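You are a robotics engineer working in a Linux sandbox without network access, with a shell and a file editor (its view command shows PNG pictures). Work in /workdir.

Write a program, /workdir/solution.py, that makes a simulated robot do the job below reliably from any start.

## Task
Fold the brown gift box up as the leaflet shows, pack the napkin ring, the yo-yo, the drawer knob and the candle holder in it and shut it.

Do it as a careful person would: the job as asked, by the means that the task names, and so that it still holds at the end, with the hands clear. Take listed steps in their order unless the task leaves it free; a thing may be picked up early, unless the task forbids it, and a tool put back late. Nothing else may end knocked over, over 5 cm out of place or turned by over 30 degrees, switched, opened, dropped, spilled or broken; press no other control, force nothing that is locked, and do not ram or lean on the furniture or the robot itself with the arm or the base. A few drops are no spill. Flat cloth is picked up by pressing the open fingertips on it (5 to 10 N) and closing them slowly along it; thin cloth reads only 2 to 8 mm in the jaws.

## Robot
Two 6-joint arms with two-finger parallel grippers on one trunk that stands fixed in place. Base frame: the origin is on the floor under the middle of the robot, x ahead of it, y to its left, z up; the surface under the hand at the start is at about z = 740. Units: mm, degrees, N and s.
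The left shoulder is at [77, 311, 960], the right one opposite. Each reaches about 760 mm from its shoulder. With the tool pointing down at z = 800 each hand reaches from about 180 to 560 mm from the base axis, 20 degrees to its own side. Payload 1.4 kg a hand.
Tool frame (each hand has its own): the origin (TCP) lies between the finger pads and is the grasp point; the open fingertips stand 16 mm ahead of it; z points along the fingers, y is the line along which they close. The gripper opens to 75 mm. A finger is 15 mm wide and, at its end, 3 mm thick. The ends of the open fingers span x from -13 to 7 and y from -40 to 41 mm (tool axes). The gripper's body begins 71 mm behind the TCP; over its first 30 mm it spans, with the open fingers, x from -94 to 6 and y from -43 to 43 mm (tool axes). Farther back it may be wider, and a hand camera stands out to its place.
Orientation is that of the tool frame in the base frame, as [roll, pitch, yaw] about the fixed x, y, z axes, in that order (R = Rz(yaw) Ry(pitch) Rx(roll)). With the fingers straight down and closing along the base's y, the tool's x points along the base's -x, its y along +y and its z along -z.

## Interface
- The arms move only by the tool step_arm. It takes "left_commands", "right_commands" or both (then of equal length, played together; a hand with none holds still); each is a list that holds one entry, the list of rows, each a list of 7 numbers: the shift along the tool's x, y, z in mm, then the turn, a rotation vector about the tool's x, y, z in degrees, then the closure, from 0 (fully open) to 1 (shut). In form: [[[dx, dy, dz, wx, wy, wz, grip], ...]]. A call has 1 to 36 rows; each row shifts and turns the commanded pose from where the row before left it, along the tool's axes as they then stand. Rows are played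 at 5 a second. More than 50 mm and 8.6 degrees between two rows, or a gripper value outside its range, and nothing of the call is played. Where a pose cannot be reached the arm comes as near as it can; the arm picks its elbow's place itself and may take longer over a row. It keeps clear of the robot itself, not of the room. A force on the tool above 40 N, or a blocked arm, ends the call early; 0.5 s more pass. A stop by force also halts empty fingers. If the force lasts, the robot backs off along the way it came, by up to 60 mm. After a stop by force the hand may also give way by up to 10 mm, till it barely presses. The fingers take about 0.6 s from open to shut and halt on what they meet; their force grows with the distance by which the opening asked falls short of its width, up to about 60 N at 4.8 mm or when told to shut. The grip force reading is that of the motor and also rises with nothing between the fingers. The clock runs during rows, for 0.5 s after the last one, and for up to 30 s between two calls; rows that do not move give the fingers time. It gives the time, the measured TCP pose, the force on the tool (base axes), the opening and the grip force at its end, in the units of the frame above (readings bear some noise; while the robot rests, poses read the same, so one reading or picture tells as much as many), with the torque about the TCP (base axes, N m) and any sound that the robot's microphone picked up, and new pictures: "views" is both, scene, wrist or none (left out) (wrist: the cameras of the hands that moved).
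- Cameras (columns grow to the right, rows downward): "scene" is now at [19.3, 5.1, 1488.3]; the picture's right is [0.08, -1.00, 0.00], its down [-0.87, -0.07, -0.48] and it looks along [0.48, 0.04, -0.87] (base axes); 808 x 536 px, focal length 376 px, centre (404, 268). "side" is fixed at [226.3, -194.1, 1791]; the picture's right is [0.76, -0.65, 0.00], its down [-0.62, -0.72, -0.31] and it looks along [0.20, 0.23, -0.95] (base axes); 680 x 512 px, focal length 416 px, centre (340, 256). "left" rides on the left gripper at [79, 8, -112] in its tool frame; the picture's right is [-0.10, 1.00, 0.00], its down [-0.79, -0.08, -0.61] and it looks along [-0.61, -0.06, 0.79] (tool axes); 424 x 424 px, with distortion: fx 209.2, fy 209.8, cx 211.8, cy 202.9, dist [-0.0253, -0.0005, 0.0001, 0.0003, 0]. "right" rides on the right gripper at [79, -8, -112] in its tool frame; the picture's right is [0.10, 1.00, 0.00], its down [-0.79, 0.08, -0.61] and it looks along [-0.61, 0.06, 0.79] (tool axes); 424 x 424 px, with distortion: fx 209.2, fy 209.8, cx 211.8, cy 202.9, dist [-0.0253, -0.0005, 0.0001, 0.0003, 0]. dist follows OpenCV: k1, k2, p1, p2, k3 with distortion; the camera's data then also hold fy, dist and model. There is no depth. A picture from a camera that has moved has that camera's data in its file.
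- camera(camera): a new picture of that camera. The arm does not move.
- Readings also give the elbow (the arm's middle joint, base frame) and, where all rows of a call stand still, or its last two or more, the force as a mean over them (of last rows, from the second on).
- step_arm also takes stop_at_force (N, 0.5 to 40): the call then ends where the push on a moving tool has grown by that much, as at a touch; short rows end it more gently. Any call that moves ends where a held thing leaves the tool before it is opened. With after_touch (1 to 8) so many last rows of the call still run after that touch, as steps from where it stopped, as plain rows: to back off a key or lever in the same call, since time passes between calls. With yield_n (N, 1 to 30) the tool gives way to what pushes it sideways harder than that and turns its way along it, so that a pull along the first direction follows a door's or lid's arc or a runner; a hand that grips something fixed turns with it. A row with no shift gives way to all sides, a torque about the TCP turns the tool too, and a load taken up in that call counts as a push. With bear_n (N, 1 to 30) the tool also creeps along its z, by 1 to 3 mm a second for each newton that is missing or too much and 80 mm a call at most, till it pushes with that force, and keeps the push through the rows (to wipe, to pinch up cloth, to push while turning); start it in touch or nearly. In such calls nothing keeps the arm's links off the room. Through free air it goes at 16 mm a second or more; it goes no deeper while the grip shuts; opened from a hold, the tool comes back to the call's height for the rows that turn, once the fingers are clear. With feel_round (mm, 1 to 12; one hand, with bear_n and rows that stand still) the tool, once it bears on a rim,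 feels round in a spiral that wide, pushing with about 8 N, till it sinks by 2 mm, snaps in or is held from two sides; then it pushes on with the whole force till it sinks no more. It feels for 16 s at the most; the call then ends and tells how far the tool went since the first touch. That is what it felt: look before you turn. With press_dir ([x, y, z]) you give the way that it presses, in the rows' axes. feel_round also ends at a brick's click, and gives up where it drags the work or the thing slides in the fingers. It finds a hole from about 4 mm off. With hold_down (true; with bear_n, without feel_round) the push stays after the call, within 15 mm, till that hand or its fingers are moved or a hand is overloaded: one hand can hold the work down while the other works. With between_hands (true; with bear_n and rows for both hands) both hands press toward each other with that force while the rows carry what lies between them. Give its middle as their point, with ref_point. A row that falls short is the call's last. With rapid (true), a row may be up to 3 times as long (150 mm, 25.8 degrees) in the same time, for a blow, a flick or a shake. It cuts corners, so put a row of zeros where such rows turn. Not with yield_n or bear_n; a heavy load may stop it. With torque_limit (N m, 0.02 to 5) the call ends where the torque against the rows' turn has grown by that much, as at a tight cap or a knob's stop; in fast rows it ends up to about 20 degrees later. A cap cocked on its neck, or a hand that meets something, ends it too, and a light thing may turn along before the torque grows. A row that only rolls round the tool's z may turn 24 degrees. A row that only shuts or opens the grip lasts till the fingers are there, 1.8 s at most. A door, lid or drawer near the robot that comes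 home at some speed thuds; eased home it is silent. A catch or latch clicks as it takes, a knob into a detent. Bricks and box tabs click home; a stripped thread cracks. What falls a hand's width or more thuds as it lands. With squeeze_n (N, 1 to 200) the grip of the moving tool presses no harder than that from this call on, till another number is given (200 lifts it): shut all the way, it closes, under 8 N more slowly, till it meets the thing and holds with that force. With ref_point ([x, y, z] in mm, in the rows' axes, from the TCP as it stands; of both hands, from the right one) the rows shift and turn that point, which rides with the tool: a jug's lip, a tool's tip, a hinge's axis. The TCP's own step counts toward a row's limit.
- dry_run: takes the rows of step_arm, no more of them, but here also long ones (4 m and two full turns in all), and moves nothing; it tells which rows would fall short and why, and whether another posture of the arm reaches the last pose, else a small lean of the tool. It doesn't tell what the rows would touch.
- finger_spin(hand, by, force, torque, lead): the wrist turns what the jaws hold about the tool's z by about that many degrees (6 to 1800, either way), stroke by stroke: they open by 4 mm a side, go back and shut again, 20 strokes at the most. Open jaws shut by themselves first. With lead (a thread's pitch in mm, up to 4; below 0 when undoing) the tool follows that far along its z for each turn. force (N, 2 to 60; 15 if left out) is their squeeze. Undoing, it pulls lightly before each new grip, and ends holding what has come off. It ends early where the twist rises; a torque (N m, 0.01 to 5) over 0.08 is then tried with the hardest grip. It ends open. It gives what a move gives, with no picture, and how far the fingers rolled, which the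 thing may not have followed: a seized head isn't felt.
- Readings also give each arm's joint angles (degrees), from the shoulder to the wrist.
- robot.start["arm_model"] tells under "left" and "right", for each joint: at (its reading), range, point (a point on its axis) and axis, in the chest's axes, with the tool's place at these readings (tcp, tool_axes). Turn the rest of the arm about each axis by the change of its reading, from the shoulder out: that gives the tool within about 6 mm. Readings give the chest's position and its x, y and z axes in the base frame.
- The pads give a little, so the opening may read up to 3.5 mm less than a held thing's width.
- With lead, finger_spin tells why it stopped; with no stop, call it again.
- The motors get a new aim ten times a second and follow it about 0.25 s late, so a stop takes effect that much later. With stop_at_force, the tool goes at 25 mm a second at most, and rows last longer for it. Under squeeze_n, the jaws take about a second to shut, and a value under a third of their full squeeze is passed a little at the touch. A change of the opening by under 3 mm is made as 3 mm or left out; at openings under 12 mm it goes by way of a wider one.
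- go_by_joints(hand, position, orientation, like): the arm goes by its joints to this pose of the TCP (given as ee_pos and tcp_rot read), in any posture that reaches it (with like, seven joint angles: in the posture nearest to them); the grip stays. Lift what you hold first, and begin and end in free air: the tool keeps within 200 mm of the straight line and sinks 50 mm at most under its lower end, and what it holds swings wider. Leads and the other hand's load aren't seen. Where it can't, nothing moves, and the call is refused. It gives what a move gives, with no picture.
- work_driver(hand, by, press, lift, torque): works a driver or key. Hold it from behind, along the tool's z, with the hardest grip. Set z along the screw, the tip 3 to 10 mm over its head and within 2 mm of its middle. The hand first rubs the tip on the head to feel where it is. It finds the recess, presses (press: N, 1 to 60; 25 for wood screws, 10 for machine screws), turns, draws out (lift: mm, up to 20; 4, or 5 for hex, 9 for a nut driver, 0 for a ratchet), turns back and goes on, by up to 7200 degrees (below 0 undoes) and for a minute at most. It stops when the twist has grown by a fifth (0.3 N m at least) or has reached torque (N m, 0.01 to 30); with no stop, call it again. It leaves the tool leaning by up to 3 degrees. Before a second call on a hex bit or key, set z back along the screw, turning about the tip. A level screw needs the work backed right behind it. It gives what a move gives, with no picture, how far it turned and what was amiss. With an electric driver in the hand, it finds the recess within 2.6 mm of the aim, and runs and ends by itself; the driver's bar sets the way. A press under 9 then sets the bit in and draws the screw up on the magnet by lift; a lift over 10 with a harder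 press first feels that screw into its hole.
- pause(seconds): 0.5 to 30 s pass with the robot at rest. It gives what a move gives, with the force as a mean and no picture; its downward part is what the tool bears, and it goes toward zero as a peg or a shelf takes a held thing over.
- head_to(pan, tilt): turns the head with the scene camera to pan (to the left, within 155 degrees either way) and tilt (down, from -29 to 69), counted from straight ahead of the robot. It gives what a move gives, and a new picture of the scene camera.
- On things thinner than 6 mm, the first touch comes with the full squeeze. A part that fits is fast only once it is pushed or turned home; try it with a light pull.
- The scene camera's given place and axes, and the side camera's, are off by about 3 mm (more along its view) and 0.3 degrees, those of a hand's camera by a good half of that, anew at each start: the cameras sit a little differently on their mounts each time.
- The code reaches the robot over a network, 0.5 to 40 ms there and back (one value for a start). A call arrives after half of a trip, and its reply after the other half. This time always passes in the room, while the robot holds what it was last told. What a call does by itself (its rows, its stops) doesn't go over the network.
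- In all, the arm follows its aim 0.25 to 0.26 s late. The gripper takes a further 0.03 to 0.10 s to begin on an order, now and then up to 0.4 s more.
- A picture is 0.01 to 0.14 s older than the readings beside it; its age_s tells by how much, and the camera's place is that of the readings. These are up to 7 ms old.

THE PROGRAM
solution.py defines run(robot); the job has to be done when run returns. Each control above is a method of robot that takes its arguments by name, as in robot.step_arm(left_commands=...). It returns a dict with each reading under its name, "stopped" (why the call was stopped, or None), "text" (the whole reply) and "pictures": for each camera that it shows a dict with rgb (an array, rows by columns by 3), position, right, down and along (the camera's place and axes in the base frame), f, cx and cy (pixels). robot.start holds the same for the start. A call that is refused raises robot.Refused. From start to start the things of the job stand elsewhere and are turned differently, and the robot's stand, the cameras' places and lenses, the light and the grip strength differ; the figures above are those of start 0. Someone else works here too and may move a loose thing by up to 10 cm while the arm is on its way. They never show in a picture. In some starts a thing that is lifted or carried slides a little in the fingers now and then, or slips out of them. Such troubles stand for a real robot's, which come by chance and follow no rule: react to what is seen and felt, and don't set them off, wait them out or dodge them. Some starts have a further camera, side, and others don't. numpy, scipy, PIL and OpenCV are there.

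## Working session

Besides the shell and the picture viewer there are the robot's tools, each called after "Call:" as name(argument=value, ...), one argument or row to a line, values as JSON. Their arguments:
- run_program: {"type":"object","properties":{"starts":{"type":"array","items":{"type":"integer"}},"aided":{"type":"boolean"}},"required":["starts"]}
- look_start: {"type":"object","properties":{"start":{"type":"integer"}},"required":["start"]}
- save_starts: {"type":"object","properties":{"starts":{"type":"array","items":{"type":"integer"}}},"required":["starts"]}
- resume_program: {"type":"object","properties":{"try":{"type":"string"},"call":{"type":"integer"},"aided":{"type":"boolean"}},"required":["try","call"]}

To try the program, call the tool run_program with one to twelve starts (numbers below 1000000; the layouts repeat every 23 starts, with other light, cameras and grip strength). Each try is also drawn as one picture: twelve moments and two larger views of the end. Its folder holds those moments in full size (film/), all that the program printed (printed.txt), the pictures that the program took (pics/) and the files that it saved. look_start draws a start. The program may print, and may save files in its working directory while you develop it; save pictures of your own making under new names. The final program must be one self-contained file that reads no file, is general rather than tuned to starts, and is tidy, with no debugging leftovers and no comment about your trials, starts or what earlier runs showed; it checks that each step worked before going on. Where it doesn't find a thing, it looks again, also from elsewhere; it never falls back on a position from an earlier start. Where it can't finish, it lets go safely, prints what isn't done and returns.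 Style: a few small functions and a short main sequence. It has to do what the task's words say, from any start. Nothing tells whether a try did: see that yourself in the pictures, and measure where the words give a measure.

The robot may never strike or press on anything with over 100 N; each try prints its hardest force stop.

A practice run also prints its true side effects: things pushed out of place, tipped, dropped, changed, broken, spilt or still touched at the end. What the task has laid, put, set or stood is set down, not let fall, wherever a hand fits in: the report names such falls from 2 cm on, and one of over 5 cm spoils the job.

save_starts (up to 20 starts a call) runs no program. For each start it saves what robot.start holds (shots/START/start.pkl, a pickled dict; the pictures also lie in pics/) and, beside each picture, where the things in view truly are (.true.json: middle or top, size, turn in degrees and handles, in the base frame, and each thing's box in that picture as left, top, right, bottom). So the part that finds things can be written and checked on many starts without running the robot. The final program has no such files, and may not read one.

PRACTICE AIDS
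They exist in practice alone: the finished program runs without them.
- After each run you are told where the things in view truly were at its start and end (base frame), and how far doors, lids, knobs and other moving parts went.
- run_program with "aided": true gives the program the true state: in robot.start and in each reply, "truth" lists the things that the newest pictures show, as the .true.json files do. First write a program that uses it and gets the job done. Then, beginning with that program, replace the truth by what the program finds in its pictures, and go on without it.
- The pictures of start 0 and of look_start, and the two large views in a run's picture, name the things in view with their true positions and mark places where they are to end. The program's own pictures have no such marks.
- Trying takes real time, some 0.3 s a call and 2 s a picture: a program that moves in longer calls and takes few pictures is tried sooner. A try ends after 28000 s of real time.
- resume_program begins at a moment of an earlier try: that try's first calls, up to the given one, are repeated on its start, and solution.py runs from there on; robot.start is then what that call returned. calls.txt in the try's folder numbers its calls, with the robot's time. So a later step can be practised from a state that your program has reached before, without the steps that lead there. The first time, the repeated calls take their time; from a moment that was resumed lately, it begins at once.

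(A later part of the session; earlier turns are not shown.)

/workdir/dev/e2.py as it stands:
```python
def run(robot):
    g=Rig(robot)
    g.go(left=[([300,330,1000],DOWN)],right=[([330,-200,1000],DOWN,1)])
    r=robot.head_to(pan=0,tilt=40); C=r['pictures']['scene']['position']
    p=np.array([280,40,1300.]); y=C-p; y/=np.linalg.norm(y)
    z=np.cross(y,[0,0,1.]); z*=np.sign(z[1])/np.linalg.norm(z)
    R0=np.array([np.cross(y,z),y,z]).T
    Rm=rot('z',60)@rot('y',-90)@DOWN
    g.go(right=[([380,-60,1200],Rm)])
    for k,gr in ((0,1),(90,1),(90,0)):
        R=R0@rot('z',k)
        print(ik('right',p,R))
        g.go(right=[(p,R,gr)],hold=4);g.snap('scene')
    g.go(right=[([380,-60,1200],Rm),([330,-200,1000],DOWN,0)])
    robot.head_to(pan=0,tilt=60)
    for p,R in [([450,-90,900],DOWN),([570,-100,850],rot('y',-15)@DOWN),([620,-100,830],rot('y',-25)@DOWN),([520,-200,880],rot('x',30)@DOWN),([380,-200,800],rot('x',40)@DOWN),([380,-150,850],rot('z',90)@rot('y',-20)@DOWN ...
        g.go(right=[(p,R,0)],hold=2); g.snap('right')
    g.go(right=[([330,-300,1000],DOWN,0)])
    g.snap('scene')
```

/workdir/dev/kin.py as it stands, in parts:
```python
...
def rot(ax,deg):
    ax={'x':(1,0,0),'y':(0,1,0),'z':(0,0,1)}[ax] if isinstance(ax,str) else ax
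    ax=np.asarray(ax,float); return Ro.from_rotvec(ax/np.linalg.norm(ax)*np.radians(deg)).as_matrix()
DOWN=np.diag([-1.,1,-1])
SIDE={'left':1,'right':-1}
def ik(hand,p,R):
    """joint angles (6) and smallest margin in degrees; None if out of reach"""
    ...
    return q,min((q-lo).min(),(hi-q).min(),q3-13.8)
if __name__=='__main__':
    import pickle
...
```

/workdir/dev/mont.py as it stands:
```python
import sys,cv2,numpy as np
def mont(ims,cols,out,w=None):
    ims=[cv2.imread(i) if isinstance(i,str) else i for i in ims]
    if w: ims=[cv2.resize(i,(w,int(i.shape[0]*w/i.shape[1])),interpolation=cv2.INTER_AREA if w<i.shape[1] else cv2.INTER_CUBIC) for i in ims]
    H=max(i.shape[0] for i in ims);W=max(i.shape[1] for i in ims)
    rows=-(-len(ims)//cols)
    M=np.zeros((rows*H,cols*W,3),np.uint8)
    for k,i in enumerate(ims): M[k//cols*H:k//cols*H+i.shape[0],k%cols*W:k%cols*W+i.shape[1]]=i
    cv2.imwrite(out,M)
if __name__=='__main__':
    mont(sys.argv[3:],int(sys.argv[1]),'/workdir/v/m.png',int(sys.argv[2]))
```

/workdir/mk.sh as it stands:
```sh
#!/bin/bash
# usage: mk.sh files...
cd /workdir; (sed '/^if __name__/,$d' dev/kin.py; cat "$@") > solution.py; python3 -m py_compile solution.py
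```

View /workdir/v/m.png

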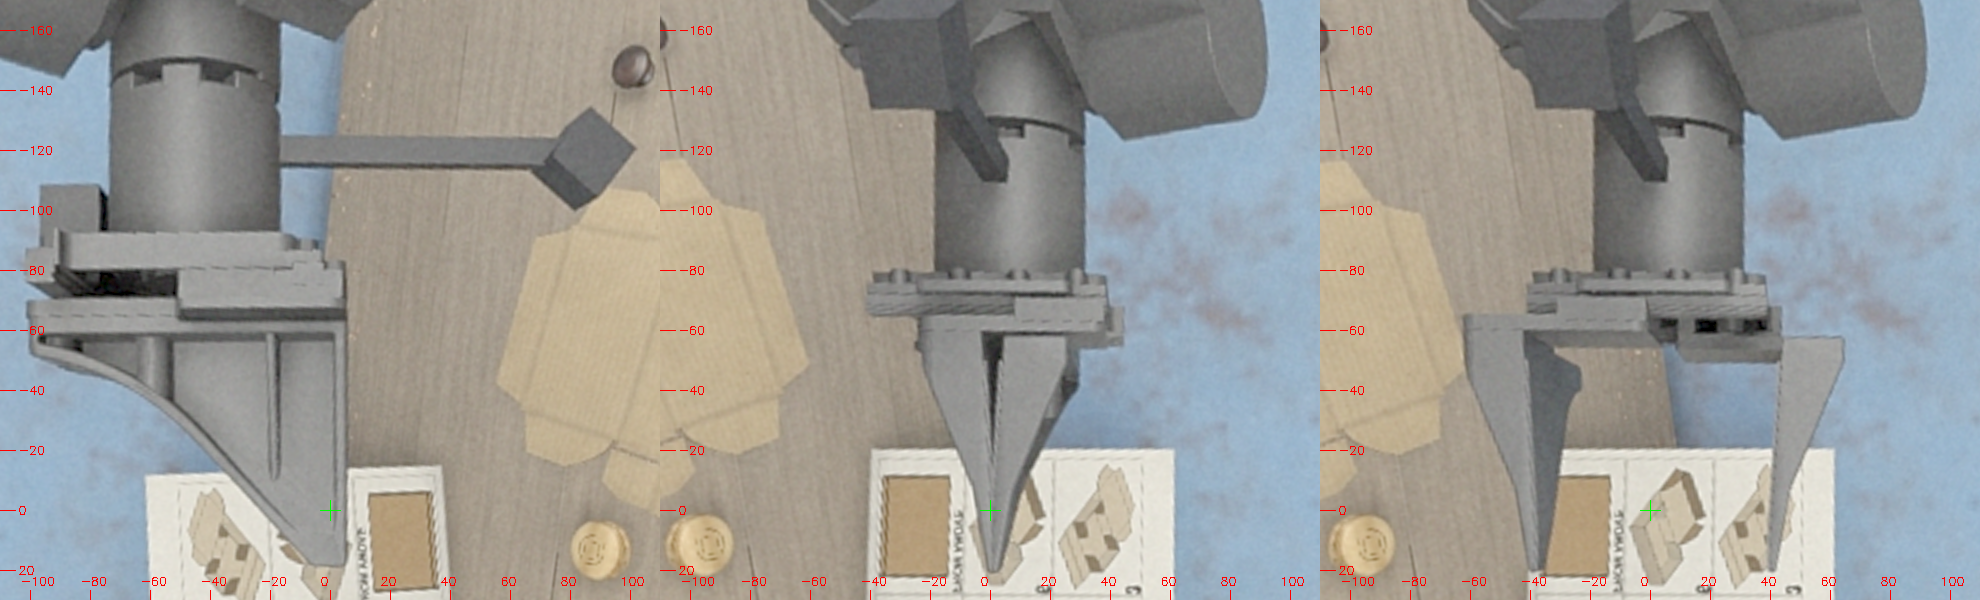

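```bash
cd /workdir; cat > dev/vis0.py <<'E'
import cv2,numpy as np
def project(c,P):
    d=np.asarray(P,float)-c['position']
    z=d@c['along']; x=(d@c['right'])/z; y=(d@c['down'])/z
    if 'dist' in c:
        k1,k2,p1,p2,k3=c['dist']; r2=x*x+y*y; k=1+r2*(k1+r2*(k2+r2*k3))
        x,y=x*k+2*p1*x*y+p2*(r2+2*x*x),y*k+p1*(r2+2*y*y)+2*p2*x*y
    return np.stack([c['cx']+c['f']*x,c['cy']+c.get('fy',c['f'])*y],-1)
E
python3 - <<'E'
import pickle,cv2,numpy as np,sys,glob
sys.path.insert(0,'dev')
from kin import *; from vis0 import *
S=3
u,v=np.meshgrid(np.arange(-150,150,1/S),np.arange(270,-175,-1/S))
acc=[]
for f in ['shots/2/start.pkl','runs/005_start2/snap011_scene.pkl']:
    c=pickle.load(open(f,'rb'))['pictures']['scene']
    B=rot('z',-101)
    P=np.array([397,-61,743])+u[...,None]*B[:,0]+v[...,None]*B[:,1]
    uv=project(c,P).astype('f4')-0.5
    acc.append(cv2.remap(c['rgb'][...,::-1],uv[...,0],uv[...,1],cv2.INTER_CUBIC))
im=acc[0].copy()
for t in range(-140,141,20): cv2.line(im,((t+150)*S,0),((t+150)*S,2000),(255,0,0),1);cv2.putText(im,str(t),((t+150)*S-10,12),0,.4,(0,0,255))
for t in range(-160,270,20): cv2.line(im,(0,(270-t)*S),(2000,(270-t)*S),(255,0,0),1);cv2.putText(im,str(t),(2,(270-t)*S-2),0,.4,(0,0,255))
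im=cv2.addWeighted(im,.4,acc[0],.6,0)
cv2.imwrite('v/m.png',im)
E
```

```text
(no output)
```

View /workdir/v/m.png

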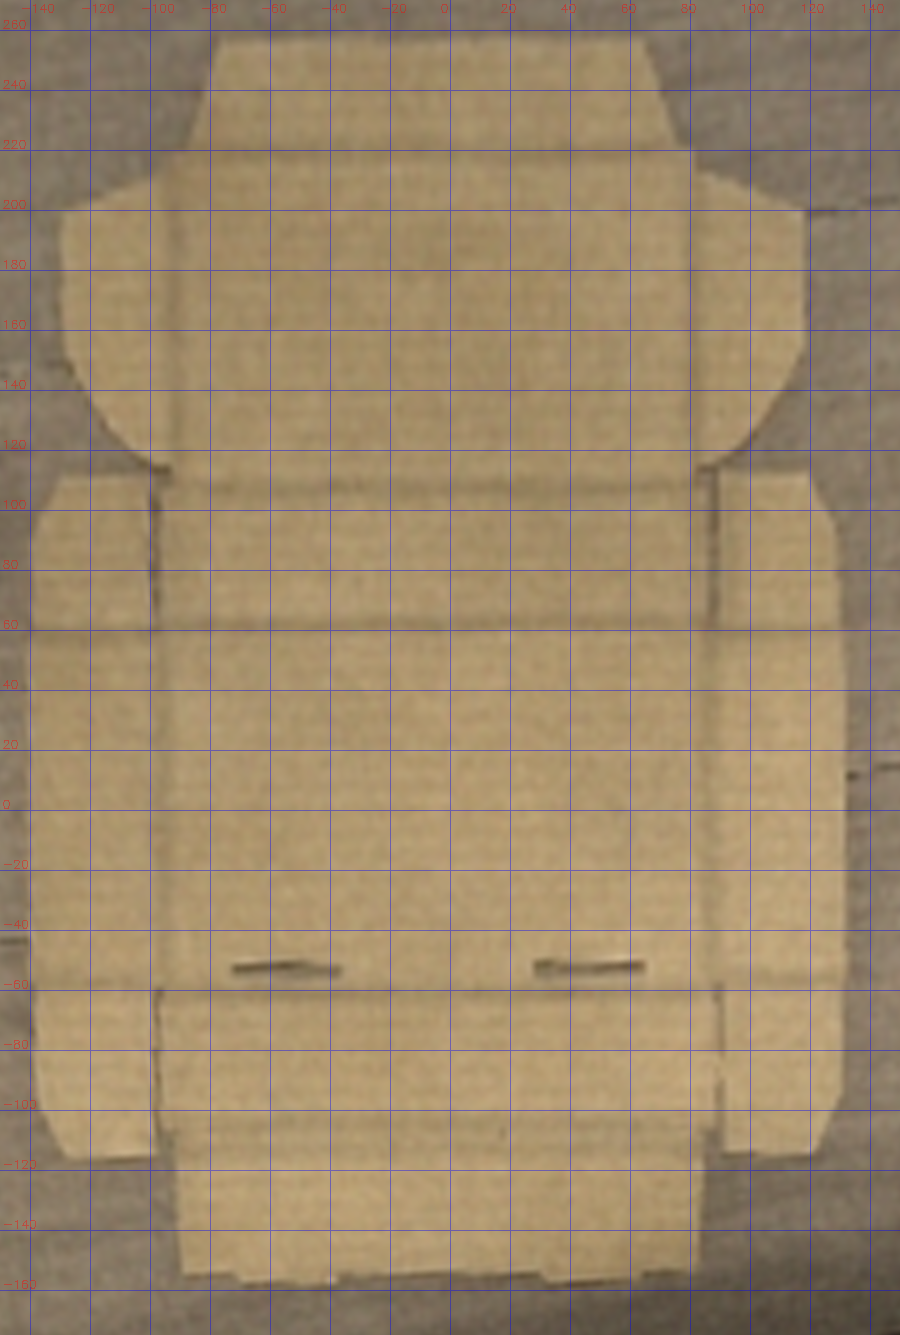

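```bash
cd /workdir; cat >> dev/vis0.py <<'E'
from scipy.spatial.transform import Rotation as Ro
from scipy.optimize import least_squares
HALF=[(0,258),(70.5,258),(82,220),(87,220),(87,214),(124,200),(124,160),(121,148),(113,133),(100,119),(95,115),(95,113),(125,113),(135,96),(135,58),(136.5,58),(136.5,-58),(135,-58),(135,-97),(126,-115),(96,-115),(96,-106.5),(88,-106.5),(88,-113.4),(86,-154),(67,-154),(66,-157.5),(35,-157.5),(34,-154),(0,-154)]
OUT=np.array(HALF+[(-x,y) for x,y in HALF[::-1][1:-1]],float)
def samples(poly,step=4):
    P=[];N=[]
    for a,b in zip(poly,np.roll(poly,-1,0)):
        L=np.linalg.norm(b-a)
        if L<9: continue
        t=(b-a)/L
        for s in np.linspace(2.5,L-2.5,max(2,int(L/step))): P.append(a+s*t);N.append([-t[1],t[0]])
    return np.array(P),np.array(N)
def moved(c,x,piv):
    R=Ro.from_rotvec(x[3:],degrees=True).as_matrix()
    return {**c,'position':piv+R@(c['position']-piv)+x[:3],**{k:R@c[k] for k in('right','down','along')}}
def feat(rgb):
    f=cv2.GaussianBlur(rgb.astype('f4'),(0,0),0.7)+4
    return np.log(f[...,1]/f[...,2])+0.25*np.log(f[...,1]),f.max(2)
def fitcam(c,B,T,piv,x0=None):
    F,V=feat(c['rgb']); dark=cv2.dilate((V<85).astype('u1'),np.ones((5,5)))
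    P,N=samples(OUT)
    P=np.c_[P,np.full(len(P),1.5)]@B.T+T; N=np.c_[N,np.zeros(len(N))]@B.T
    x=np.zeros(6) if x0 is None else x0
    for rng in (25,18,10,6,3,3):
        cc=moved(c,x,piv); uv=project(cc,P); tg=project(cc,P+np.cross(N,[0,0,1]))-uv
        n=np.c_[-tg[:,1],tg[:,0]]; n/=np.linalg.norm(n,axis=1)[:,None]; n*=np.sign(((project(cc,P+N)-uv)*n).sum(1))[:,None]
        s=np.arange(-rng-1,rng+1.01,.25); q=(uv[:,None]+s[None,:,None]*n[:,None]).astype('f4')-0.5
        pr=cv2.remap(F,q[...,0],q[...,1],cv2.INTER_LINEAR); dk=cv2.remap(dark,q[...,0],q[...,1],cv2.INTER_NEAREST,borderValue=1)
        g=pr[:,:-8]-pr[:,8:]; g[dk[:,4:-4]>0]=0; k=g.argmax(1); ok=(g.max(1)>0.06)&((P-cc['position'])@cc['along']>30)
        tgt=uv+s[4:-4][k][:,None]*n
        fn=lambda x:np.r_[((project(moved(c,x,piv),P[ok])-tgt[ok])*n[ok]).sum(1),x[:3]/30,x[3:]/15]
        r=least_squares(fn,x,loss='cauchy',f_scale=max(.5,rng/6)); x=r.x
    return x,ok.sum(),np.median(abs(r.fun))
E
cat > dev/t1.py <<'E'
import pickle,cv2,numpy as np,sys,glob
sys.path.insert(0,'dev')
from kin import *; from vis0 import *
B=rot('z',-101);T=np.array([397,-61,741.])
S=4
u,v=np.meshgrid(np.arange(-145,145,1/S),np.arange(265,-165,-1/S))
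acc=0;W=0
for f in ['shots/2/start.pkl']+sorted(glob.glob('runs/00[345]_start2/snap*_right.pkl'))+['runs/003_start2/snap003_left.pkl']:
    r=pickle.load(open(f,'rb')); h='scene' if 'start.pkl' in f else 'left' if 'left' in f else 'right'
    c=r['pictures'][h]
    tip=c['position']+np.array([c['right'],c['down'],c['along']]).T@[16,-10,150] if h!='scene' else T
    x,n,m=fitcam(c,B,T,tip)
    print(f[5:],tip,x,n,round(m,2))
    if h=='scene' or m>0.35: continue
    cc=moved(c,x,tip)
    P=T+[0,0,1.5]+u[...,None]*B[:,0]+v[...,None]*B[:,1]
    uv=project(cc,P).astype('f4')-0.5
    im=cv2.remap(c['rgb'][...,::-1],uv[...,0],uv[...,1],cv2.INTER_CUBIC)
    ok=cv2.erode((cv2.blur(im,(15,15)).max(2)>95).astype('u1'),np.ones((25,25)))
    d=P-cc['position'];w=ok*(200/np.linalg.norm(d,axis=-1))**8*((d@cc['along'])>50)+1e-9
    acc=acc+im*w[...,None];W=W+w
im=(acc/W[...,None]).astype('u1')
for p in OUT: cv2.circle(im,(int((p[0]+145)*S),int((265-p[1])*S)),2,(0,0,255),-1)
cv2.imwrite('v/m.png',im)
E
python3 dev/t1.py
```

```text
/2/start.pkl [397. -61. 741.] [-0.1 -4.5  0.1 -0.2  0.2 -0.4] 308 0.26
003_start2/snap000_right.pkl [342.4 -97.1 889. ] [ 4.9 -1.2 -3.9 -0.4 -0.8 -2. ] 232 0.26
003_start2/snap001_right.pkl [399.2 -48.2 822.4] [ 4.5 -1.7 -3.6 -0.5 -0.9 -2. ] 179 0.26
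003_start2/snap005_right.pkl [334.6 -29.  878.5] [ 0.6  1.1 -5.4 -0.7 -1.3 -2.1] 147 0.26
003_start2/snap006_right.pkl [334.5 -29.1 878.5] [ 1.6  0.9 -5.  -0.5 -1.1 -2. ] 145 0.27
004_start2/snap003_right.pkl [ 428.3 -129.8  964.4] [ 4.5 -1.9 -3.9 -0.2 -0.7 -2. ] 220 0.25
004_start2/snap004_right.pkl [ 367.9 -111.1  997.5] [ 5.1 -0.2 -3.7 -0.5 -0.7 -1.9] 264 0.25
004_start2/snap005_right.pkl [ 479.  -142.1  902.7] [ 3.1 -0.5 -4.1  0.3 -0.5 -1.6] 162 0.26
004_start2/snap006_right.pkl [ 450.4 -242.8  895.6] [ 4.  -0.1 -3.3 -0.9  0.5 -1.4] 201 0.27
004_start2/snap007_right.pkl [ 303.4 -237.6  805.5] [ 3.2 -0.8 -4.3 -0.8  0.6 -0.8] 197 0.26
004_start2/snap008_right.pkl [ 285.7 -201.5  846.6] [ 1.1 -1.  -2.6 -0.6 -0.3 -2.1] 182 0.3
004_start2/snap009_right.pkl [ 253.4 -103.8  847.2] [ 5.4 -0.4 -2.2 -0.6 -0.9 -2.3] 156 0.4
005_start2/snap003_right.pkl [504.7 -91.2 932.3] [ 5.7 -2.5 -2.1  0.5 -0.6 -1.7] 169 0.26
005_start2/snap004_right.pkl [520.  -90.8 927.6] [ 4.4 -1.5 -2.   0.6 -0.2 -1.5] 159 0.25
005_start2/snap005_right.pkl [567.2 -89.1 893.9] [ 1.6  6.8 -2.5 -1.1 -0.4 -2.6] 124 0.23
005_start2/snap006_right.pkl [ 474.6 -190.8  951.7] [ 4.1 -0.8 -6.2 -0.8  0.4 -1.5] 202 0.25
005_start2/snap007_right.pkl [ 328.3 -190.1  890.9] [ 3.1  1.6 -3.8 -1.2  0.6 -1.1] 227 0.25
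005_start2/snap008_right.pkl [ 309.7 -152.8  930.6] [ 0.7  0.6 -3.  -0.9 -0.3 -2.1] 234 0.27
005_start2/snap009_right.pkl [278.  -56.4 935.1] [ 5.7  1.6 -3.8 -0.9 -1.  -1.9] 225 0.29
005_start2/snap010_right.pkl [248.  -35.3 907.6] [ 5.6 -0.9 -4.6 -0.5 -1.1 -1.9] 173 0.26
003_start2/snap003_left.pkl [363.7 192.9 941.2] [ 3.5 -6.4 -1.6 -0.2 -1.4 -4.4] 277 0.26
```

View /workdir/v/m.png

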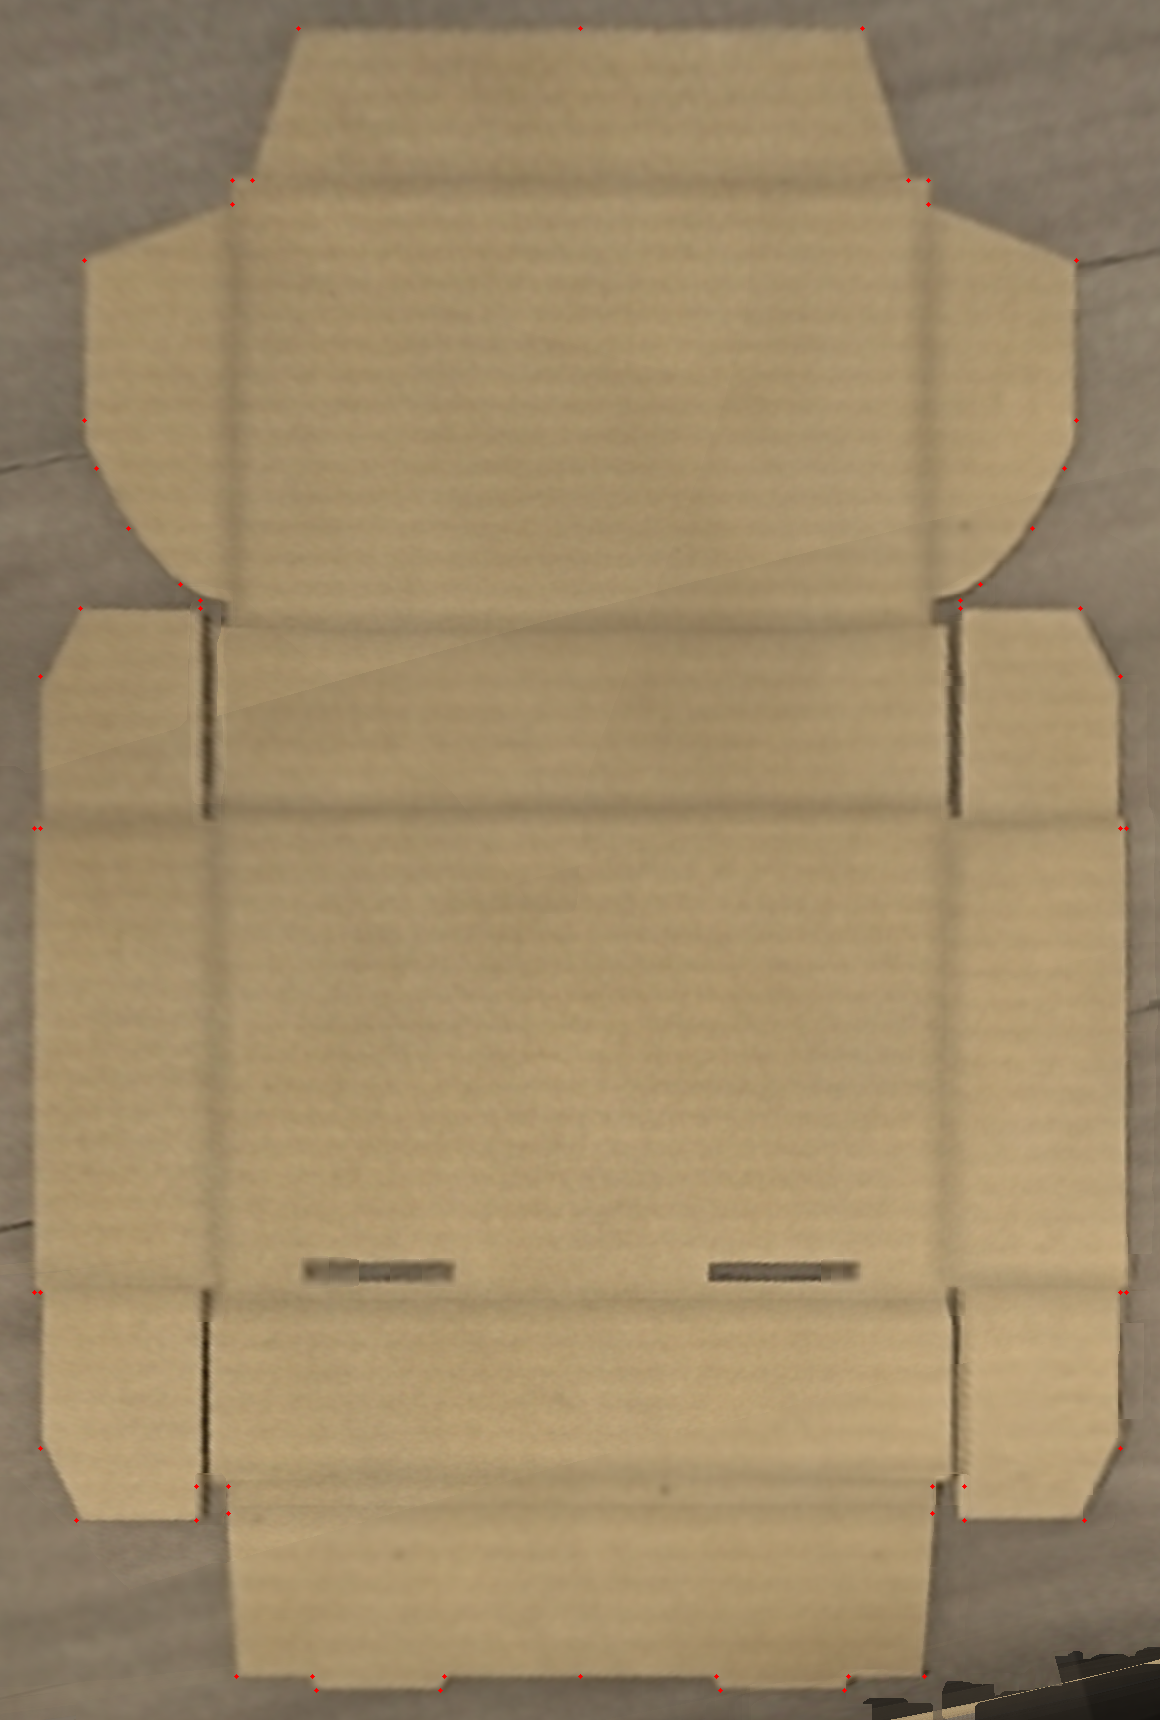

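```bash
cd /workdir; python3 - <<'E'
s=open('dev/vis0.py').read()
import re
a=s.index('HALF=');b=s.index('OUT=')
s=s[:a]+"HALF=[(0,256.7),(70.5,256.7),(82,220),(87,220),(87,212.7),(124,198.7),(124,153.5),(121,146.7),(113,131.7),(100,117.7),(95,113.7),(95,111.7),(125,111.7),(135,93),(135,58.2),(136.5,58.2),(136.5,-58.2),(135,-58.2),(135,-96.5),(125.5,-116.3),(95,-116.3),(95,-106.5),(88.3,-106.5),(88.3,-113.5),(85.7,-155.3),(67,-155.3),(66,-158.6),(35,-158.6),(34,-155.3),(0,-155.3)]\n"+s[b:]
s=s.replace("return x,ok.sum(),np.median(abs(r.fun))","fitcam.data=(P[ok],tgt[ok],n[ok]); return x,ok.sum(),np.median(abs(r.fun))")
open('dev/vis0.py','w').write(s)
s=open('dev/kin.py').read()
s=s.replace("if __name__","""def fk(hand,q):
    s=SIDE[hand]
    R=rot('z',-s*q[0]); p=np.array([60,300*s,960.])+R@[20,0,0]
    R=R@rot('y',q[1]); p=p+R@[0,0,264]
    R=R@rot('y',q[2]-90); p=p+R@[245,0,60]
    R=R@rot('y',q[3]); p=p+R@[74,0,0]
    R=R@rot('z',s*(q[4]-90))@rot('x',-s*q[5])
    return p+R@[166.3,0,-44],R@np.array([[0,0,1],[0,1,0],[-1,0,0.]])
if __name__""")
open('dev/kin.py','w').write(s)
E
cat > dev/t2.py <<'E'
import pickle,cv2,numpy as np,sys,glob
sys.path.insert(0,'dev')
from kin import *; from vis0 import *
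np.set_printoptions(precision=2)
B=rot('z',-101);T=np.array([397,-61,741.])
r=pickle.load(open('runs/005_start2/snap003_right.pkl','rb'));c=r['pictures']['right']
p=np.array(r['right_ee_pos']);R=Ro.from_euler('xyz',r['right_tcp_rot'],degrees=True).as_matrix()
print(fk('right',ik('right',p,R)[0])[0]-p,fk('right',ik('right',p,R)[0])[1]-R)
Mp=R.T@(c['position']-p);MR=R.T@np.array([c['right'],c['down'],c['along']]).T;print(Mp,MR)
D=[]
for f in sorted(glob.glob('runs/00[345]_start2/snap*_right.pkl')):
    c=pickle.load(open(f,'rb'))['pictures']['right']
    R=np.array([c['right'],c['down'],c['along']]).T@MR.T;p=c['position']-R@Mp
    x,n,m=fitcam(c,B,T,p)
    if m<0.35: D.append((c,p,R,ik('right',p,R)[0],x,fitcam.data))
def grav(q):
    a=np.radians(q[1]);b=np.radians(q[1]+q[2]-90-13.8);c=np.radians(q[1]+q[2]-90+q[3])
    return np.array([np.sin(a),np.cos(b),np.cos(c)])
def model(z,d):
    c,p,R,q=d[:4]
    g=grav(q); dq=z[:6].copy(); dq[1]+=z[15]*(g[0]+.7*g[1]+.2*g[2]);dq[2]+=z[16]*(g[1]+.3*g[2]);dq[3]+=z[17]*g[2]
    p0,R0=fk('right',q);p1,R1=fk('right',q+dq); p1=p+p1-p0;R1=R1@R0.T@R
    A=R1@Ro.from_rotvec(z[9:12],degrees=True).as_matrix()@MR
    return p1,R1,{**c,'position':p1+R1@(Mp+z[6:9]),'right':A[:,0],'down':A[:,1],'along':A[:,2]}
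for gs in (1e-3,1):
  sig=np.r_[[3]*6,[1.5]*3,[.2]*3,.3,.3,.3,[gs]*3]
  def res(z):
    o=[z/sig*3]
    for d in D:
        P,t,n=d[5]; P=(P-T)@rot('z',z[14]).T+T+[z[12],z[13],0]
        o.append(((project(model(z,d)[2],P)-t)*n).sum(1))
    return np.concatenate(o)
  r=least_squares(res,np.zeros(18),loss='cauchy',f_scale=1);print(r.x,np.median(abs(r.fun)))
  for d in D:
    P,t,n=d[5]; P=(P-T)@rot('z',r.x[14]).T+T+[r.x[12],r.x[13],0]
    p1,R1,cc=model(r.x,d)
    x=least_squares(lambda x:np.r_[((project(moved(cc,x,p1),P)-t)*n).sum(1),x],np.zeros(6),loss='cauchy',f_scale=.5).x
    if gs==1: print(d[3].round(0),p1-d[1],x)
E
python3 dev/t2.py
```

```text
[ 0. -0.  0.] [[-0. -0.  0.]
 [-0.  0.  0.]
 [-0.  0.  0.]]
[  78.37   -8.24 -111.99] [[ 0.1  -0.79 -0.61]
 [ 1.    0.08  0.06]
 [ 0.   -0.61  0.79]]
[ 0.1   0.47  0.05 -0.53  0.78  2.2   0.52 -0.23 -0.31  0.01 -0.21  0.01 -1.41  0.   -0.26  0.    0.    0.  ] 0.5613029101163124
[ 0.21 -1.7   1.36 -1.38  0.88  2.43 -2.1  -0.59  0.29 -0.05  0.24  0.01 -1.96  0.   -0.3   0.88  0.17  0.97] 0.4845925595504893
[30. 24. 94. 62. 90. 30.] [-0.67 -0.08 -2.65] [-0.28  0.05 -0.82  0.05 -0.16 -0.02]
[32. 45. 76. 60. 90. 31.] [-0.75  0.14 -3.34] [-0.32 -0.73  0.38 -0.04 -0.34 -0.06]
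[ 47.  38.  74.  69.  90. -42.] [-1.58 -1.26 -2.49] [-1.32  0.65 -1.74 -0.14 -0.22 -0.15]
[ 47.  38.  74.  69.  90. -42.] [-1.57 -1.26 -2.49] [-0.27  1.12 -1.35 -0.16 -0.08 -0.07]
[21. 39. 53. 87. 89. 20.] [ 0.82  0.98 -3.15] [-2.09 -1.17  0.18  0.17 -0.27 -0.08]
[26. 27. 64. 88. 90. 26.] [ 0.65  0.76 -2.73] [-1.23  0.13 -0.43 -0.02 -0.04  0.02]
[18. 39. 66. 66. 92. 18.] [-0.75  0.59 -3.21] [-2.33 -0.01  0.11  0.39 -0.24  0.4 ]
[-6. 37. 78. 66. 61. -6.] [-1.65  0.92 -3.19] [-0.36 -0.45  0.12 -0.04 -0.52  0.07]
[-13.  28. 125.  39.  52. -16.] [-2.76  0.73 -1.33] [-0.1   0.68 -0.58 -0.05 -0.2   0.16]
[ 17.   1. 132.  41.  70. -71.] [-3.54 -2.2  -1.48] [-0.07  0.56 -0.46  0.06 -0.01 -0.23]
[ 38.  11. 121.  47.  90.  37.] [-0.69 -0.7  -2.01] [ 0.29  1.93 -0.25 -0.4  -0.01 -0.17]
[23. 57. 27. 86. 93. 22.] [ 1.23  1.5  -3.61] [-1.08 -1.44  2.12  0.25 -0.37  0.14]
[23. 63. 17. 89. 95. 22.] [ 1.57  1.69 -3.59] [-2.9  -0.25  2.06  0.22 -0.15  0.33]
[22. 61. 29. 71. 98. 20.] [ 0.03  1.22 -4.38] [-3.8   4.14  2.07 -0.7  -0.33 -0.35]
[ 1. 49. 46. 88. 62.  2.] [ 0.4   0.93 -3.89] [-2.69 -0.88 -0.21 -0.04 -0.56 -0.01]
[ -2.  19. 113.  55.  52.  -4.] [-2.55  0.49 -2.49] [-0.36  1.71 -0.08 -0.14 -0.24  0.08]
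[ 24.   7. 105.  63.  71. -64.] [-2.77 -2.03 -2.06] [-1.01  0.76 -0.67 -0.01 -0.14 -0.23]
[40. 19. 91. 73. 88. 40.] [ 0.1   0.1  -2.99] [-0.    0.81 -0.29 -0.05 -0.13  0.05]
[46. 18. 97. 67. 88. 46.] [ 0.07 -0.12 -2.91] [ 0.3  -0.03 -0.43 -0.12 -0.01  0.1 ]
```

```bash
cd /workdir; cat > dev/lib1.py <<'E'
import pickle
LOG=open('log.txt','w')
def log(*a): print(*a,file=LOG,flush=True)
def aim(xaz,lean=0,tilt=0):
    """tool down with its x toward azimuth xaz, body leaning toward azimuth lean by tilt"""
    return rot('z',lean)@rot('y',tilt)@rot('z',xaz-lean-180)@DOWN
TIP=np.array([0,0,16.])
def grav(q):
    g=np.array([np.sin(np.radians(q[1])),np.cos(np.radians(q[1]+q[2]-103.8)),np.cos(np.radians(q[1]+q[2]-90+q[3]))])
    return np.array([0,.5*(g[0]+.7*g[1]+.2*g[2]),.3*(g[1]+.3*g[2]),.7*g[2],0,0])
class Rig:
    def __init__(s,robot):
        s.r=robot; s.last=robot.start; s.n=0
        s.cmd={h:s.read(h) for h in SIDE}; s.grip={h:0. for h in SIDE}
        s.z={h:np.zeros(12) for h in SIDE}; s.views={h:[] for h in SIDE}; s.goal={}
        s.T={}; s.note(robot.start); s.recs=[]
    def note(s,r):
        t=r.get('truth') or []
        t=t['things'] if isinstance(t,dict) else t
        s.seen={x['name'].replace('brown gift box ','').replace('brown gift ',''):x for x in t}
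        s.T.update(s.seen)
        if 'box' in s.seen:
            b=s.seen['box']; s.B=rot('z',b['yaw']); s.O=np.array([*b['centre'][:2],740.])
    def state(s):
        ab=lambda n:''.join(w[0] for w in n.split()).upper() if n!='lid' else 'LID'
        b=s.seen.get('box')
        log('   BOX',(b['centre'],b['yaw'],b['tilt']) if b else '?',' '.join(f"{ab(n)}={t['now']:.0f}" for n,t in sorted(s.seen.items()) if 'now' in t))
    def read(s,h):
        return np.array(s.last[h+'_ee_pos']),Ro.from_euler('xyz',s.last[h+'_tcp_rot'],degrees=True).as_matrix()
    def warp(s,h,p,R,sg=1,z=None):
        z=s.z[h] if z is None else z
        q=ik(h,p,R)[0]
        if q is None: return p,R
        return fk(h,q+sg*(z[:6]+grav(q)))
    def tip(s,h,loc=TIP):
        p,R=s.warp(h,*s.read(h)); return s.B.T@(p+R@loc-s.O)
    def rows(s,h,pts,v,w):
        p,R=s.cmd[h]; rows=[]
        for pt in pts:
            R1=s.B@pt[1]; loc=pt[3] if len(pt)>3 else TIP
            p1=s.O+s.B@np.array(pt[0],float)-R1@loc
            s.goal[h]=(np.array(pt[0],float),loc)
            if len(pt)>2 and pt[2] is not None: s.grip[h]=pt[2]
            if ik(h,p1,R1)[1]<2: raise RuntimeError(f'UNREACHABLE {h} {pt[0]} {ik(h,p1,R1)}')
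            p1,R1=s.warp(h,p1,R1,-1)
            rv=Ro.from_matrix(R.T@R1).as_rotvec(degrees=True)
            n=max(1,int(np.ceil(max(np.linalg.norm(p1-p)/v,np.linalg.norm(rv)/w))))
            dR=Ro.from_rotvec(rv/n,degrees=True).as_matrix(); dp=(p1-p)/n
            for i in range(n):
                rows.append([*map(float,R.T@dp),*map(float,rv/n),float(s.grip[h])]); R=R@dR
            p,R=p1,R1
        s.cmd[h]=(p,R)
        return rows
    def go(s,left=None,right=None,v=40,w=8,hold=0,**kw):
        q0={h:ik(h,*s.cmd[h])[0] for h in SIDE}
        rr={h:s.rows(h,pts,v,w) for h,pts in (('left',left),('right',right)) if pts}
        n=max(map(len,rr.values()))+hold
        for h in rr: rr[h]+= [[0,0,0,0,0,0,s.grip[h]]]*(n-len(rr[h]))
        for i in range(0,n,36):
            s.last=s.r.step_arm(**{h+'_commands':[x[i:i+36]] for h,x in rr.items()},**kw)
            extra=[l for l in s.last['text'].split('\n') if not l.startswith(('left','right','chest','head','clock'))]
            if extra: log('   TEXT',extra)
            if s.last['stopped']: log('STOP',s.last['stopped']); break
        for h in rr:
            qc=ik(h,*s.cmd[h])[0]; qm=ik(h,*s.read(h))[0]
            s.recs.append((h,q0[h],qc,qm,s.last[h+'_wrist_force'])); pickle.dump(s.recs,open('recs.pkl','wb'))
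            t=s.tip(h,s.goal[h][1])
            log(f"{s.last['clock']:.1f}",h[0],'at',t,'err',t-s.goal[h][0],'F',s.B.T@s.last[h+'_wrist_force'],'w',s.last[h+'_gripper_width'])
        return s.last
    def snap(s,*cams):
        for c in cams:
            r={**s.last,**s.r.camera(camera=c)}
            pickle.dump(r,open(f'snap{s.n:03d}_{c}.pkl','wb')); s.note(r)
        log('   snap',s.n,end='') if 0 else None
        LOG.write(f'   #{s.n}'); s.state(); s.n+=1
        return r
    def calib(s,h):
        r={**s.last,**s.r.camera(camera=h)}; c=r['pictures'][h]; p,R=s.read(h)
        x,n,m=fitcam(c,s.B,s.O+[0,0,1],p)
        s.views[h].append((c,p,R,fitcam.data))
        def res(z):
            o=[z/np.r_[[2]*6,[1]*3,[.15]*3]*2]
            for c,p,R,(P,t,n) in s.views[h]:
                p1,R1=s.warp(h,p,R,1,z); A=R1@Ro.from_rotvec(z[9:],degrees=True).as_matrix()@R.T
                cc={**c,'position':p1+R1@(R.T@(c['position']-p)+z[6:9]),**{k:A@c[k] for k in('right','down','along')}}
                o.append(((project(cc,P)-t)*n).sum(1))
            return np.concatenate(o)
        r=least_squares(res,s.z[h],loss='cauchy'); s.z[h]=r.x
        log('calib',h,x,n,round(m,2),r.x,np.median(abs(r.fun)).round(2))
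def calibrate(g):
    g.snap('scene')
    for k,(pl,pr) in enumerate([(([-110,-20,130],aim(-90,180,30),0),([110,-20,130],aim(-90,0,30),0)),(([-100,0,80],aim(-120,180,10),0),([100,0,80],aim(-60,0,10),0))]):
        g.go(left=[pl],right=[pr],hold=1); g.calib('left'); g.calib('right')
E
cat > dev/e3.py <<'E'
def run(robot):
    g=Rig(robot); calibrate(g)
    H=aim(-90,180,20); A=aim(-90,0,45); F=np.array([0,-38.7,16.])
    g.go(left=[([-40,0,30],H,1)],right=[([145,0,30],A,0,F)])
    g.go(left=[([-40,0,-20],H,1)],right=[([145,0,-6],A,0,F)],v=10)
    g.snap('right','scene')
    for x,z in [(137,-6),(128,-6),(128,0),(128,5),(126,10),(123,15),(115,20),(105,25),(95,30),(85,30),(110,60)]:
        g.go(right=[([x,0,z],A,0,F)],v=5); g.snap('right')
    g.snap('scene')
E
./mk.sh dev/vis0.py dev/lib1.py dev/e3.py
```

```text
(no output)
```

Call:
run_program(
  starts=[2],
  aided=true,
)

```text
start 2: the program ran to its end; ended at 20 s after 34 calls; force stops 0; side effects: gift box is still touched; picture: runs/006_start2/film.png
truly, at the start (base frame, mm): brown gift box middle [397.0, -61.0, 741.0], turned -101.0 degrees; napkin ring middle [423.0, 174.0, 754.0], turned -96.0 degrees; brown gift box inside top [399.0, -61.0, 743.0], turned -101.0 degrees; yo-yo middle [515.0, 100.0, 754.0], turned -94.0 degrees; drawer knob middle [543.0, -315.0, 753.0], turned -135.0 degrees; candle holder middle [448.0, -270.0, 753.0], turned 28.0 degrees; brown gift box left front ear middle [334.0, 67.0, 741.0], turned to -0.0 degrees (shut 90.0, open 0.0)
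truly, at the end (base frame, mm): brown gift box middle [397.0, -61.0, 741.0], turned -101.0 degrees; napkin ring middle [423.0, 174.0, 754.0], turned -96.0 degrees; brown gift box inside top [399.0, -62.0, 743.0], turned -101.0 degrees; yo-yo middle [515.0, 100.0, 754.0], turned -94.0 degrees; drawer knob middle [543.0, -315.0, 753.0], turned -135.0 degrees; candle holder middle [448.0, -270.0, 753.0], turned 28.0 degrees; brown gift box left side middle [419.0, 51.0, 741.0], turned to 0.0 degrees (shut 90.0, open 0.0); brown gift box right side middle [376.0, -173.0, 742.0], turned to 0.1 degrees (shut 90.0, open 0.0); brown gift box back wall middle [480.0, -77.0, 741.0], turned to 0.0 degrees (shut 90.0, open 0.0); brown gift box left back ear middle [501.0, 35.0, 742.0], turned to 0.0 degrees (shut 90.0, open 0.0); brown gift box front wall middle [314.0, -45.0, 741.0], turned to 0.0 degrees (shut 90.0, open 0.0); brown gift box left front ear middle [334.0, 67.0, 742.0], turned to 0.0 degrees (shut 90.0, open 0.0); brown gift box right front ear middle [290.0, -157.0, 742.0], turned to 0.1 degrees (shut 90.0, open 0.0); brown gift box right back ear middle [458.0, -189.0, 742.0], turned to 0.1 degrees (shut 90.0, open 0.0); brown gift box wall top middle [289.0, -40.0, 742.0], turned to -0.0 degrees (shut 90.0, open 0.0); brown gift box inner wall middle [264.0, -36.0, 742.0], turned to -0.0 degrees (shut 90.0, open 0.0)
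truly, parts that move: brown gift box left front ear turns from 90 (shut) to 0 (open) degrees: -0 at the start, -0 to -0 on the way, 0 at the end; brown gift box left side turns from 90 (shut) to 0 (open) degrees: 0 at the start, 0 to 0 on the way, 0 at the end; brown gift box right side turns from 90 (shut) to 0 (open) degrees: 0 at the start, 0 to 0.1 on the way, 0.1 at the end; brown gift box right front ear turns from 90 (shut) to 0 (open) degrees: -0 at the start, -0 to 0.1 on the way, 0.1 at the end; brown gift box right back ear turns from 90 (shut) to 0 (open) degrees: 0 at the start, 0 to 0.1 on the way, 0.1 at the end; brown gift box left back ear turns from 90 (shut) to 0 (open) degrees: 0 at the start, 0 to 0 on the way, 0 at the end; brown gift box front wall turns from 90 (shut) to 0 (open) degrees: -0 at the start, -0 to -0 on the way, 0 at the end; brown gift box wall top turns from 90 (shut) to 0 (open) degrees: -0 at the start, -0 to -0 on the way, -0 at the end
```

```bash
cd /workdir; cat $(ls -d runs/* | tail -1)/log.txt
```

```text
   #0   BOX ([397.0, -61.0, 741.0], -101.0, 0) LFE=-0
3.0 l at [-111.5  -26.9  130.6] err [-1.5 -6.9  0.6] F [-0.3 -4.2 -0.2] w 75.0
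3.0 r at [113.5 -15.2 135.5] err [3.5 4.8 5.5] F [0.5 0.1 0.5] w 75.0
calib left [ 4.8  2.6 -3.8 -0.2 -1.3 -4.5] 226 0.25 [-0.4  0.4 -1.9  0.1 -0.  -4.7 -0.1  0.  -0.  -0.   1.5  0. ] 0.26
calib right [ 1.7 -0.8 -2.6 -0.6  0.3 -1.8] 209 0.26 [-0.  -0.3  0.  -1.   0.9  1.7  0.   0.   0.   0.  -0.   0. ] 0.26
5.0 l at [-99.1  -1.   84.7] err [ 0.9 -1.   4.7] F [-2.  -3.8 -0.6] w 75.0
5.0 r at [100.5  -1.7  82.5] err [ 0.5 -1.7  2.5] F [ 2.2 -2.7  0.8] w 75.0
calib left [ 5.2  3.  -5.  -0.3  0.4 -4.9] 176 0.26 [ 0.1  1.1 -3.   2.1 -0.2 -5.  -1.7  2.7  0.1  0.  -0.  -0. ] 0.32
calib right [ 2.4  0.  -1.6 -0.8 -0.3 -2. ] 189 0.27 [ 0.3 -0.4 -0.2 -0.7  1.1  2.2 -0.3 -0.9 -0.1  0.   0.   0. ] 0.31
7.0 l at [-43.3   6.7  40.4] err [-3.3  6.7 10.4] F [-0.6  0.6  1.5] w 0.0
7.0 r at [152.2   0.2  31.6] err [7.2 0.2 1.6] F [-0.4  0.2  1. ] w 75.0
8.6 l at [-41.3   7.4   1. ] err [-1.3  7.4 21. ] F [-1.4  0.6  6.2] w 0.0
8.6 r at [146.1   2.7  -1. ] err [1.1 2.7 5. ] F [0.6 0.3 3. ] w 75.0
   #1   BOX ([397.0, -61.0, 741.0], -101.0, 0) BW=0 FW=0 IW=-0 LBE=0 LFE=0 LS=0 RBE=0 RFE=-0 RS=0 WT=-0
9.5 r at [143.    3.   -0.9] err [6.  3.  5.1] F [1.2 0.6 1.7] w 75.0
   #2   BOX ([397.0, -61.0, 741.0], -101.0, 0) BW=0 FW=0 IW=-0 LBE=0 LFE=0 LS=0 RBE=0 RFE=-0 RS=0 WT=-0
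10.4 r at [134.6   5.4  -0.8] err [6.6 5.4 5.2] F [ 3.3 -0.2  2.3] w 75.0
   #3   BOX ([397.0, -61.0, 741.0], -101.0, 0) BW=0 FW=0 IW=-0 LBE=0 LFE=0 LS=0 RBE=0 RFE=0 RS=-0 WT=-0
11.4 r at [134.5   5.4  -0.5] err [ 6.5  5.4 -0.5] F [3.5 1.2 1.2] w 75.0
   #4   BOX ([397.0, -61.0, 741.0], -101.0, 0) BW=0 FW=0 IW=-0 LBE=0 LFE=0 LS=0 RBE=0 RFE=0 RS=0 WT=-0
12.3 r at [134.7   3.9  -0.4] err [ 6.7  3.9 -5.4] F [ 2.7  1.2 -0.8] w 75.0
   #5   BOX ([397.0, -61.0, 741.0], -101.0, 0) BW=0 FW=0 IW=-0 LBE=0 LFE=0 LS=0 RBE=0 RFE=0 RS=0 WT=-0
13.2 r at [134.5   0.4  -0.2] err [  8.5   0.4 -10.2] F [ 2.6  2.8 -1.8] w 75.0
   #6   BOX ([397.0, -61.0, 741.0], -101.0, 0) BW=0 FW=0 IW=-0 LBE=0 LFE=0 LS=0 RBE=0 RFE=0 RS=0 WT=-0
14.2 r at [128.7   0.1   6.2] err [ 5.7  0.1 -8.8] F [ 0.8  1.7 -1.3] w 75.0
   #7   BOX ([397.0, -61.0, 741.0], -101.0, 0) BW=0 FW=0 IW=-0 LBE=0 LFE=0 LS=0 RBE=0 RFE=0 RS=0 WT=-0
15.1 r at [120.9  -2.1  10.9] err [ 5.9 -2.1 -9.1] F [ 0.   0.8 -2.6] w 75.0
   #8   BOX ([397.0, -61.0, 741.0], -101.0, 0) BW=0 FW=0 IW=-0 LBE=0 LFE=0 LS=0 RBE=0 RFE=0 RS=0 WT=-0
16.2 r at [110.5  -6.2  16.3] err [ 5.5 -6.2 -8.7] F [ 0.4  1.  -1.9] w 75.0
   #9   BOX ([397.0, -61.0, 741.0], -101.0, 0) BW=0 FW=0 IW=-0 LBE=0 LFE=0 LS=0 RBE=0 RFE=0 RS=0 WT=-0
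17.3 r at [102.3 -10.1  20.3] err [  7.3 -10.1  -9.7] F [ 0.   0.5 -2. ] w 75.0
   #10   BOX ([397.0, -61.0, 741.0], -101.0, 0) BW=0 FW=0 IW=-0 LBE=0 LFE=0 LS=0 RBE=0 RFE=0 RS=0 WT=-0
18.3 r at [ 90.7 -11.6  22.3] err [  5.7 -11.6  -7.7] F [ 0.8 -0.6 -1.7] w 75.0
   #11   BOX ([397.0, -61.0, 741.0], -101.0, 0) BW=0 FW=0 IW=-0 LBE=0 LFE=0 LS=0 RBE=0 RFE=0 RS=0 WT=-0
20.4 r at [110.   -8.9  48. ] err [ -0.   -8.9 -12. ] F [-0.  -0.3 -2.6] w 75.0
   #12   BOX ([397.0, -61.0, 741.0], -101.0, 0) BW=0 FW=0 IW=-0 LBE=0 LFE=0 LS=0 RBE=0 RFE=0 RS=0 WT=-0
   #13   BOX ([397.0, -61.0, 741.0], -101.0, 0) BW=0 FW=0 IW=-0 LBE=0 LFE=0 LS=0 RBE=0 RFE=0 RS=0 WT=-0
```

```bash
cd /workdir; cat > dev/show.py <<'E'
import sys,glob,pickle,cv2,numpy as np
sys.path.insert(0,'/workdir/dev')
from mont import mont
# show.py run cols width spec...   spec: 3r / 3l / 3s / 3d [:x0,y0,x1,y1]
run=sorted(glob.glob('/workdir/runs/*'))[int(sys.argv[1])] if sys.argv[1].startswith('-') else glob.glob(f'/workdir/runs/{sys.argv[1]}_*')[0]
ims=[]
for s in sys.argv[4:]:
    s,*crop=s.split(':'); c={'r':'right','l':'left','s':'scene','d':'side'}[s[-1]]
    im=pickle.load(open(f'{run}/snap{int(s[:-1]):03d}_{c}.pkl','rb'))['pictures'][c]['rgb'][...,::-1].copy()
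    b=list(map(int,crop[0].split(','))) if crop else {'s':(250,100,560,400),'d':(190,110,510,420)}.get(s[-1],(0,0,424,300))
    im=im[b[1]:b[3],b[0]:b[2]]; w=int(sys.argv[3])
    im=cv2.resize(im,(w,im.shape[0]*w//im.shape[1]),interpolation=cv2.INTER_CUBIC)
    im=((im/255.)**.8*255).astype('u1')
    cv2.putText(im,s,(5,20),0,.7,(0,0,255),2); ims.append(im)
mont(ims,int(sys.argv[2]),'/workdir/v/m.png')
E
python3 dev/show.py -1 3 480 1s 1r:80,100,220,240 3r:80,100,220,240 
```

```text
(no output)
```

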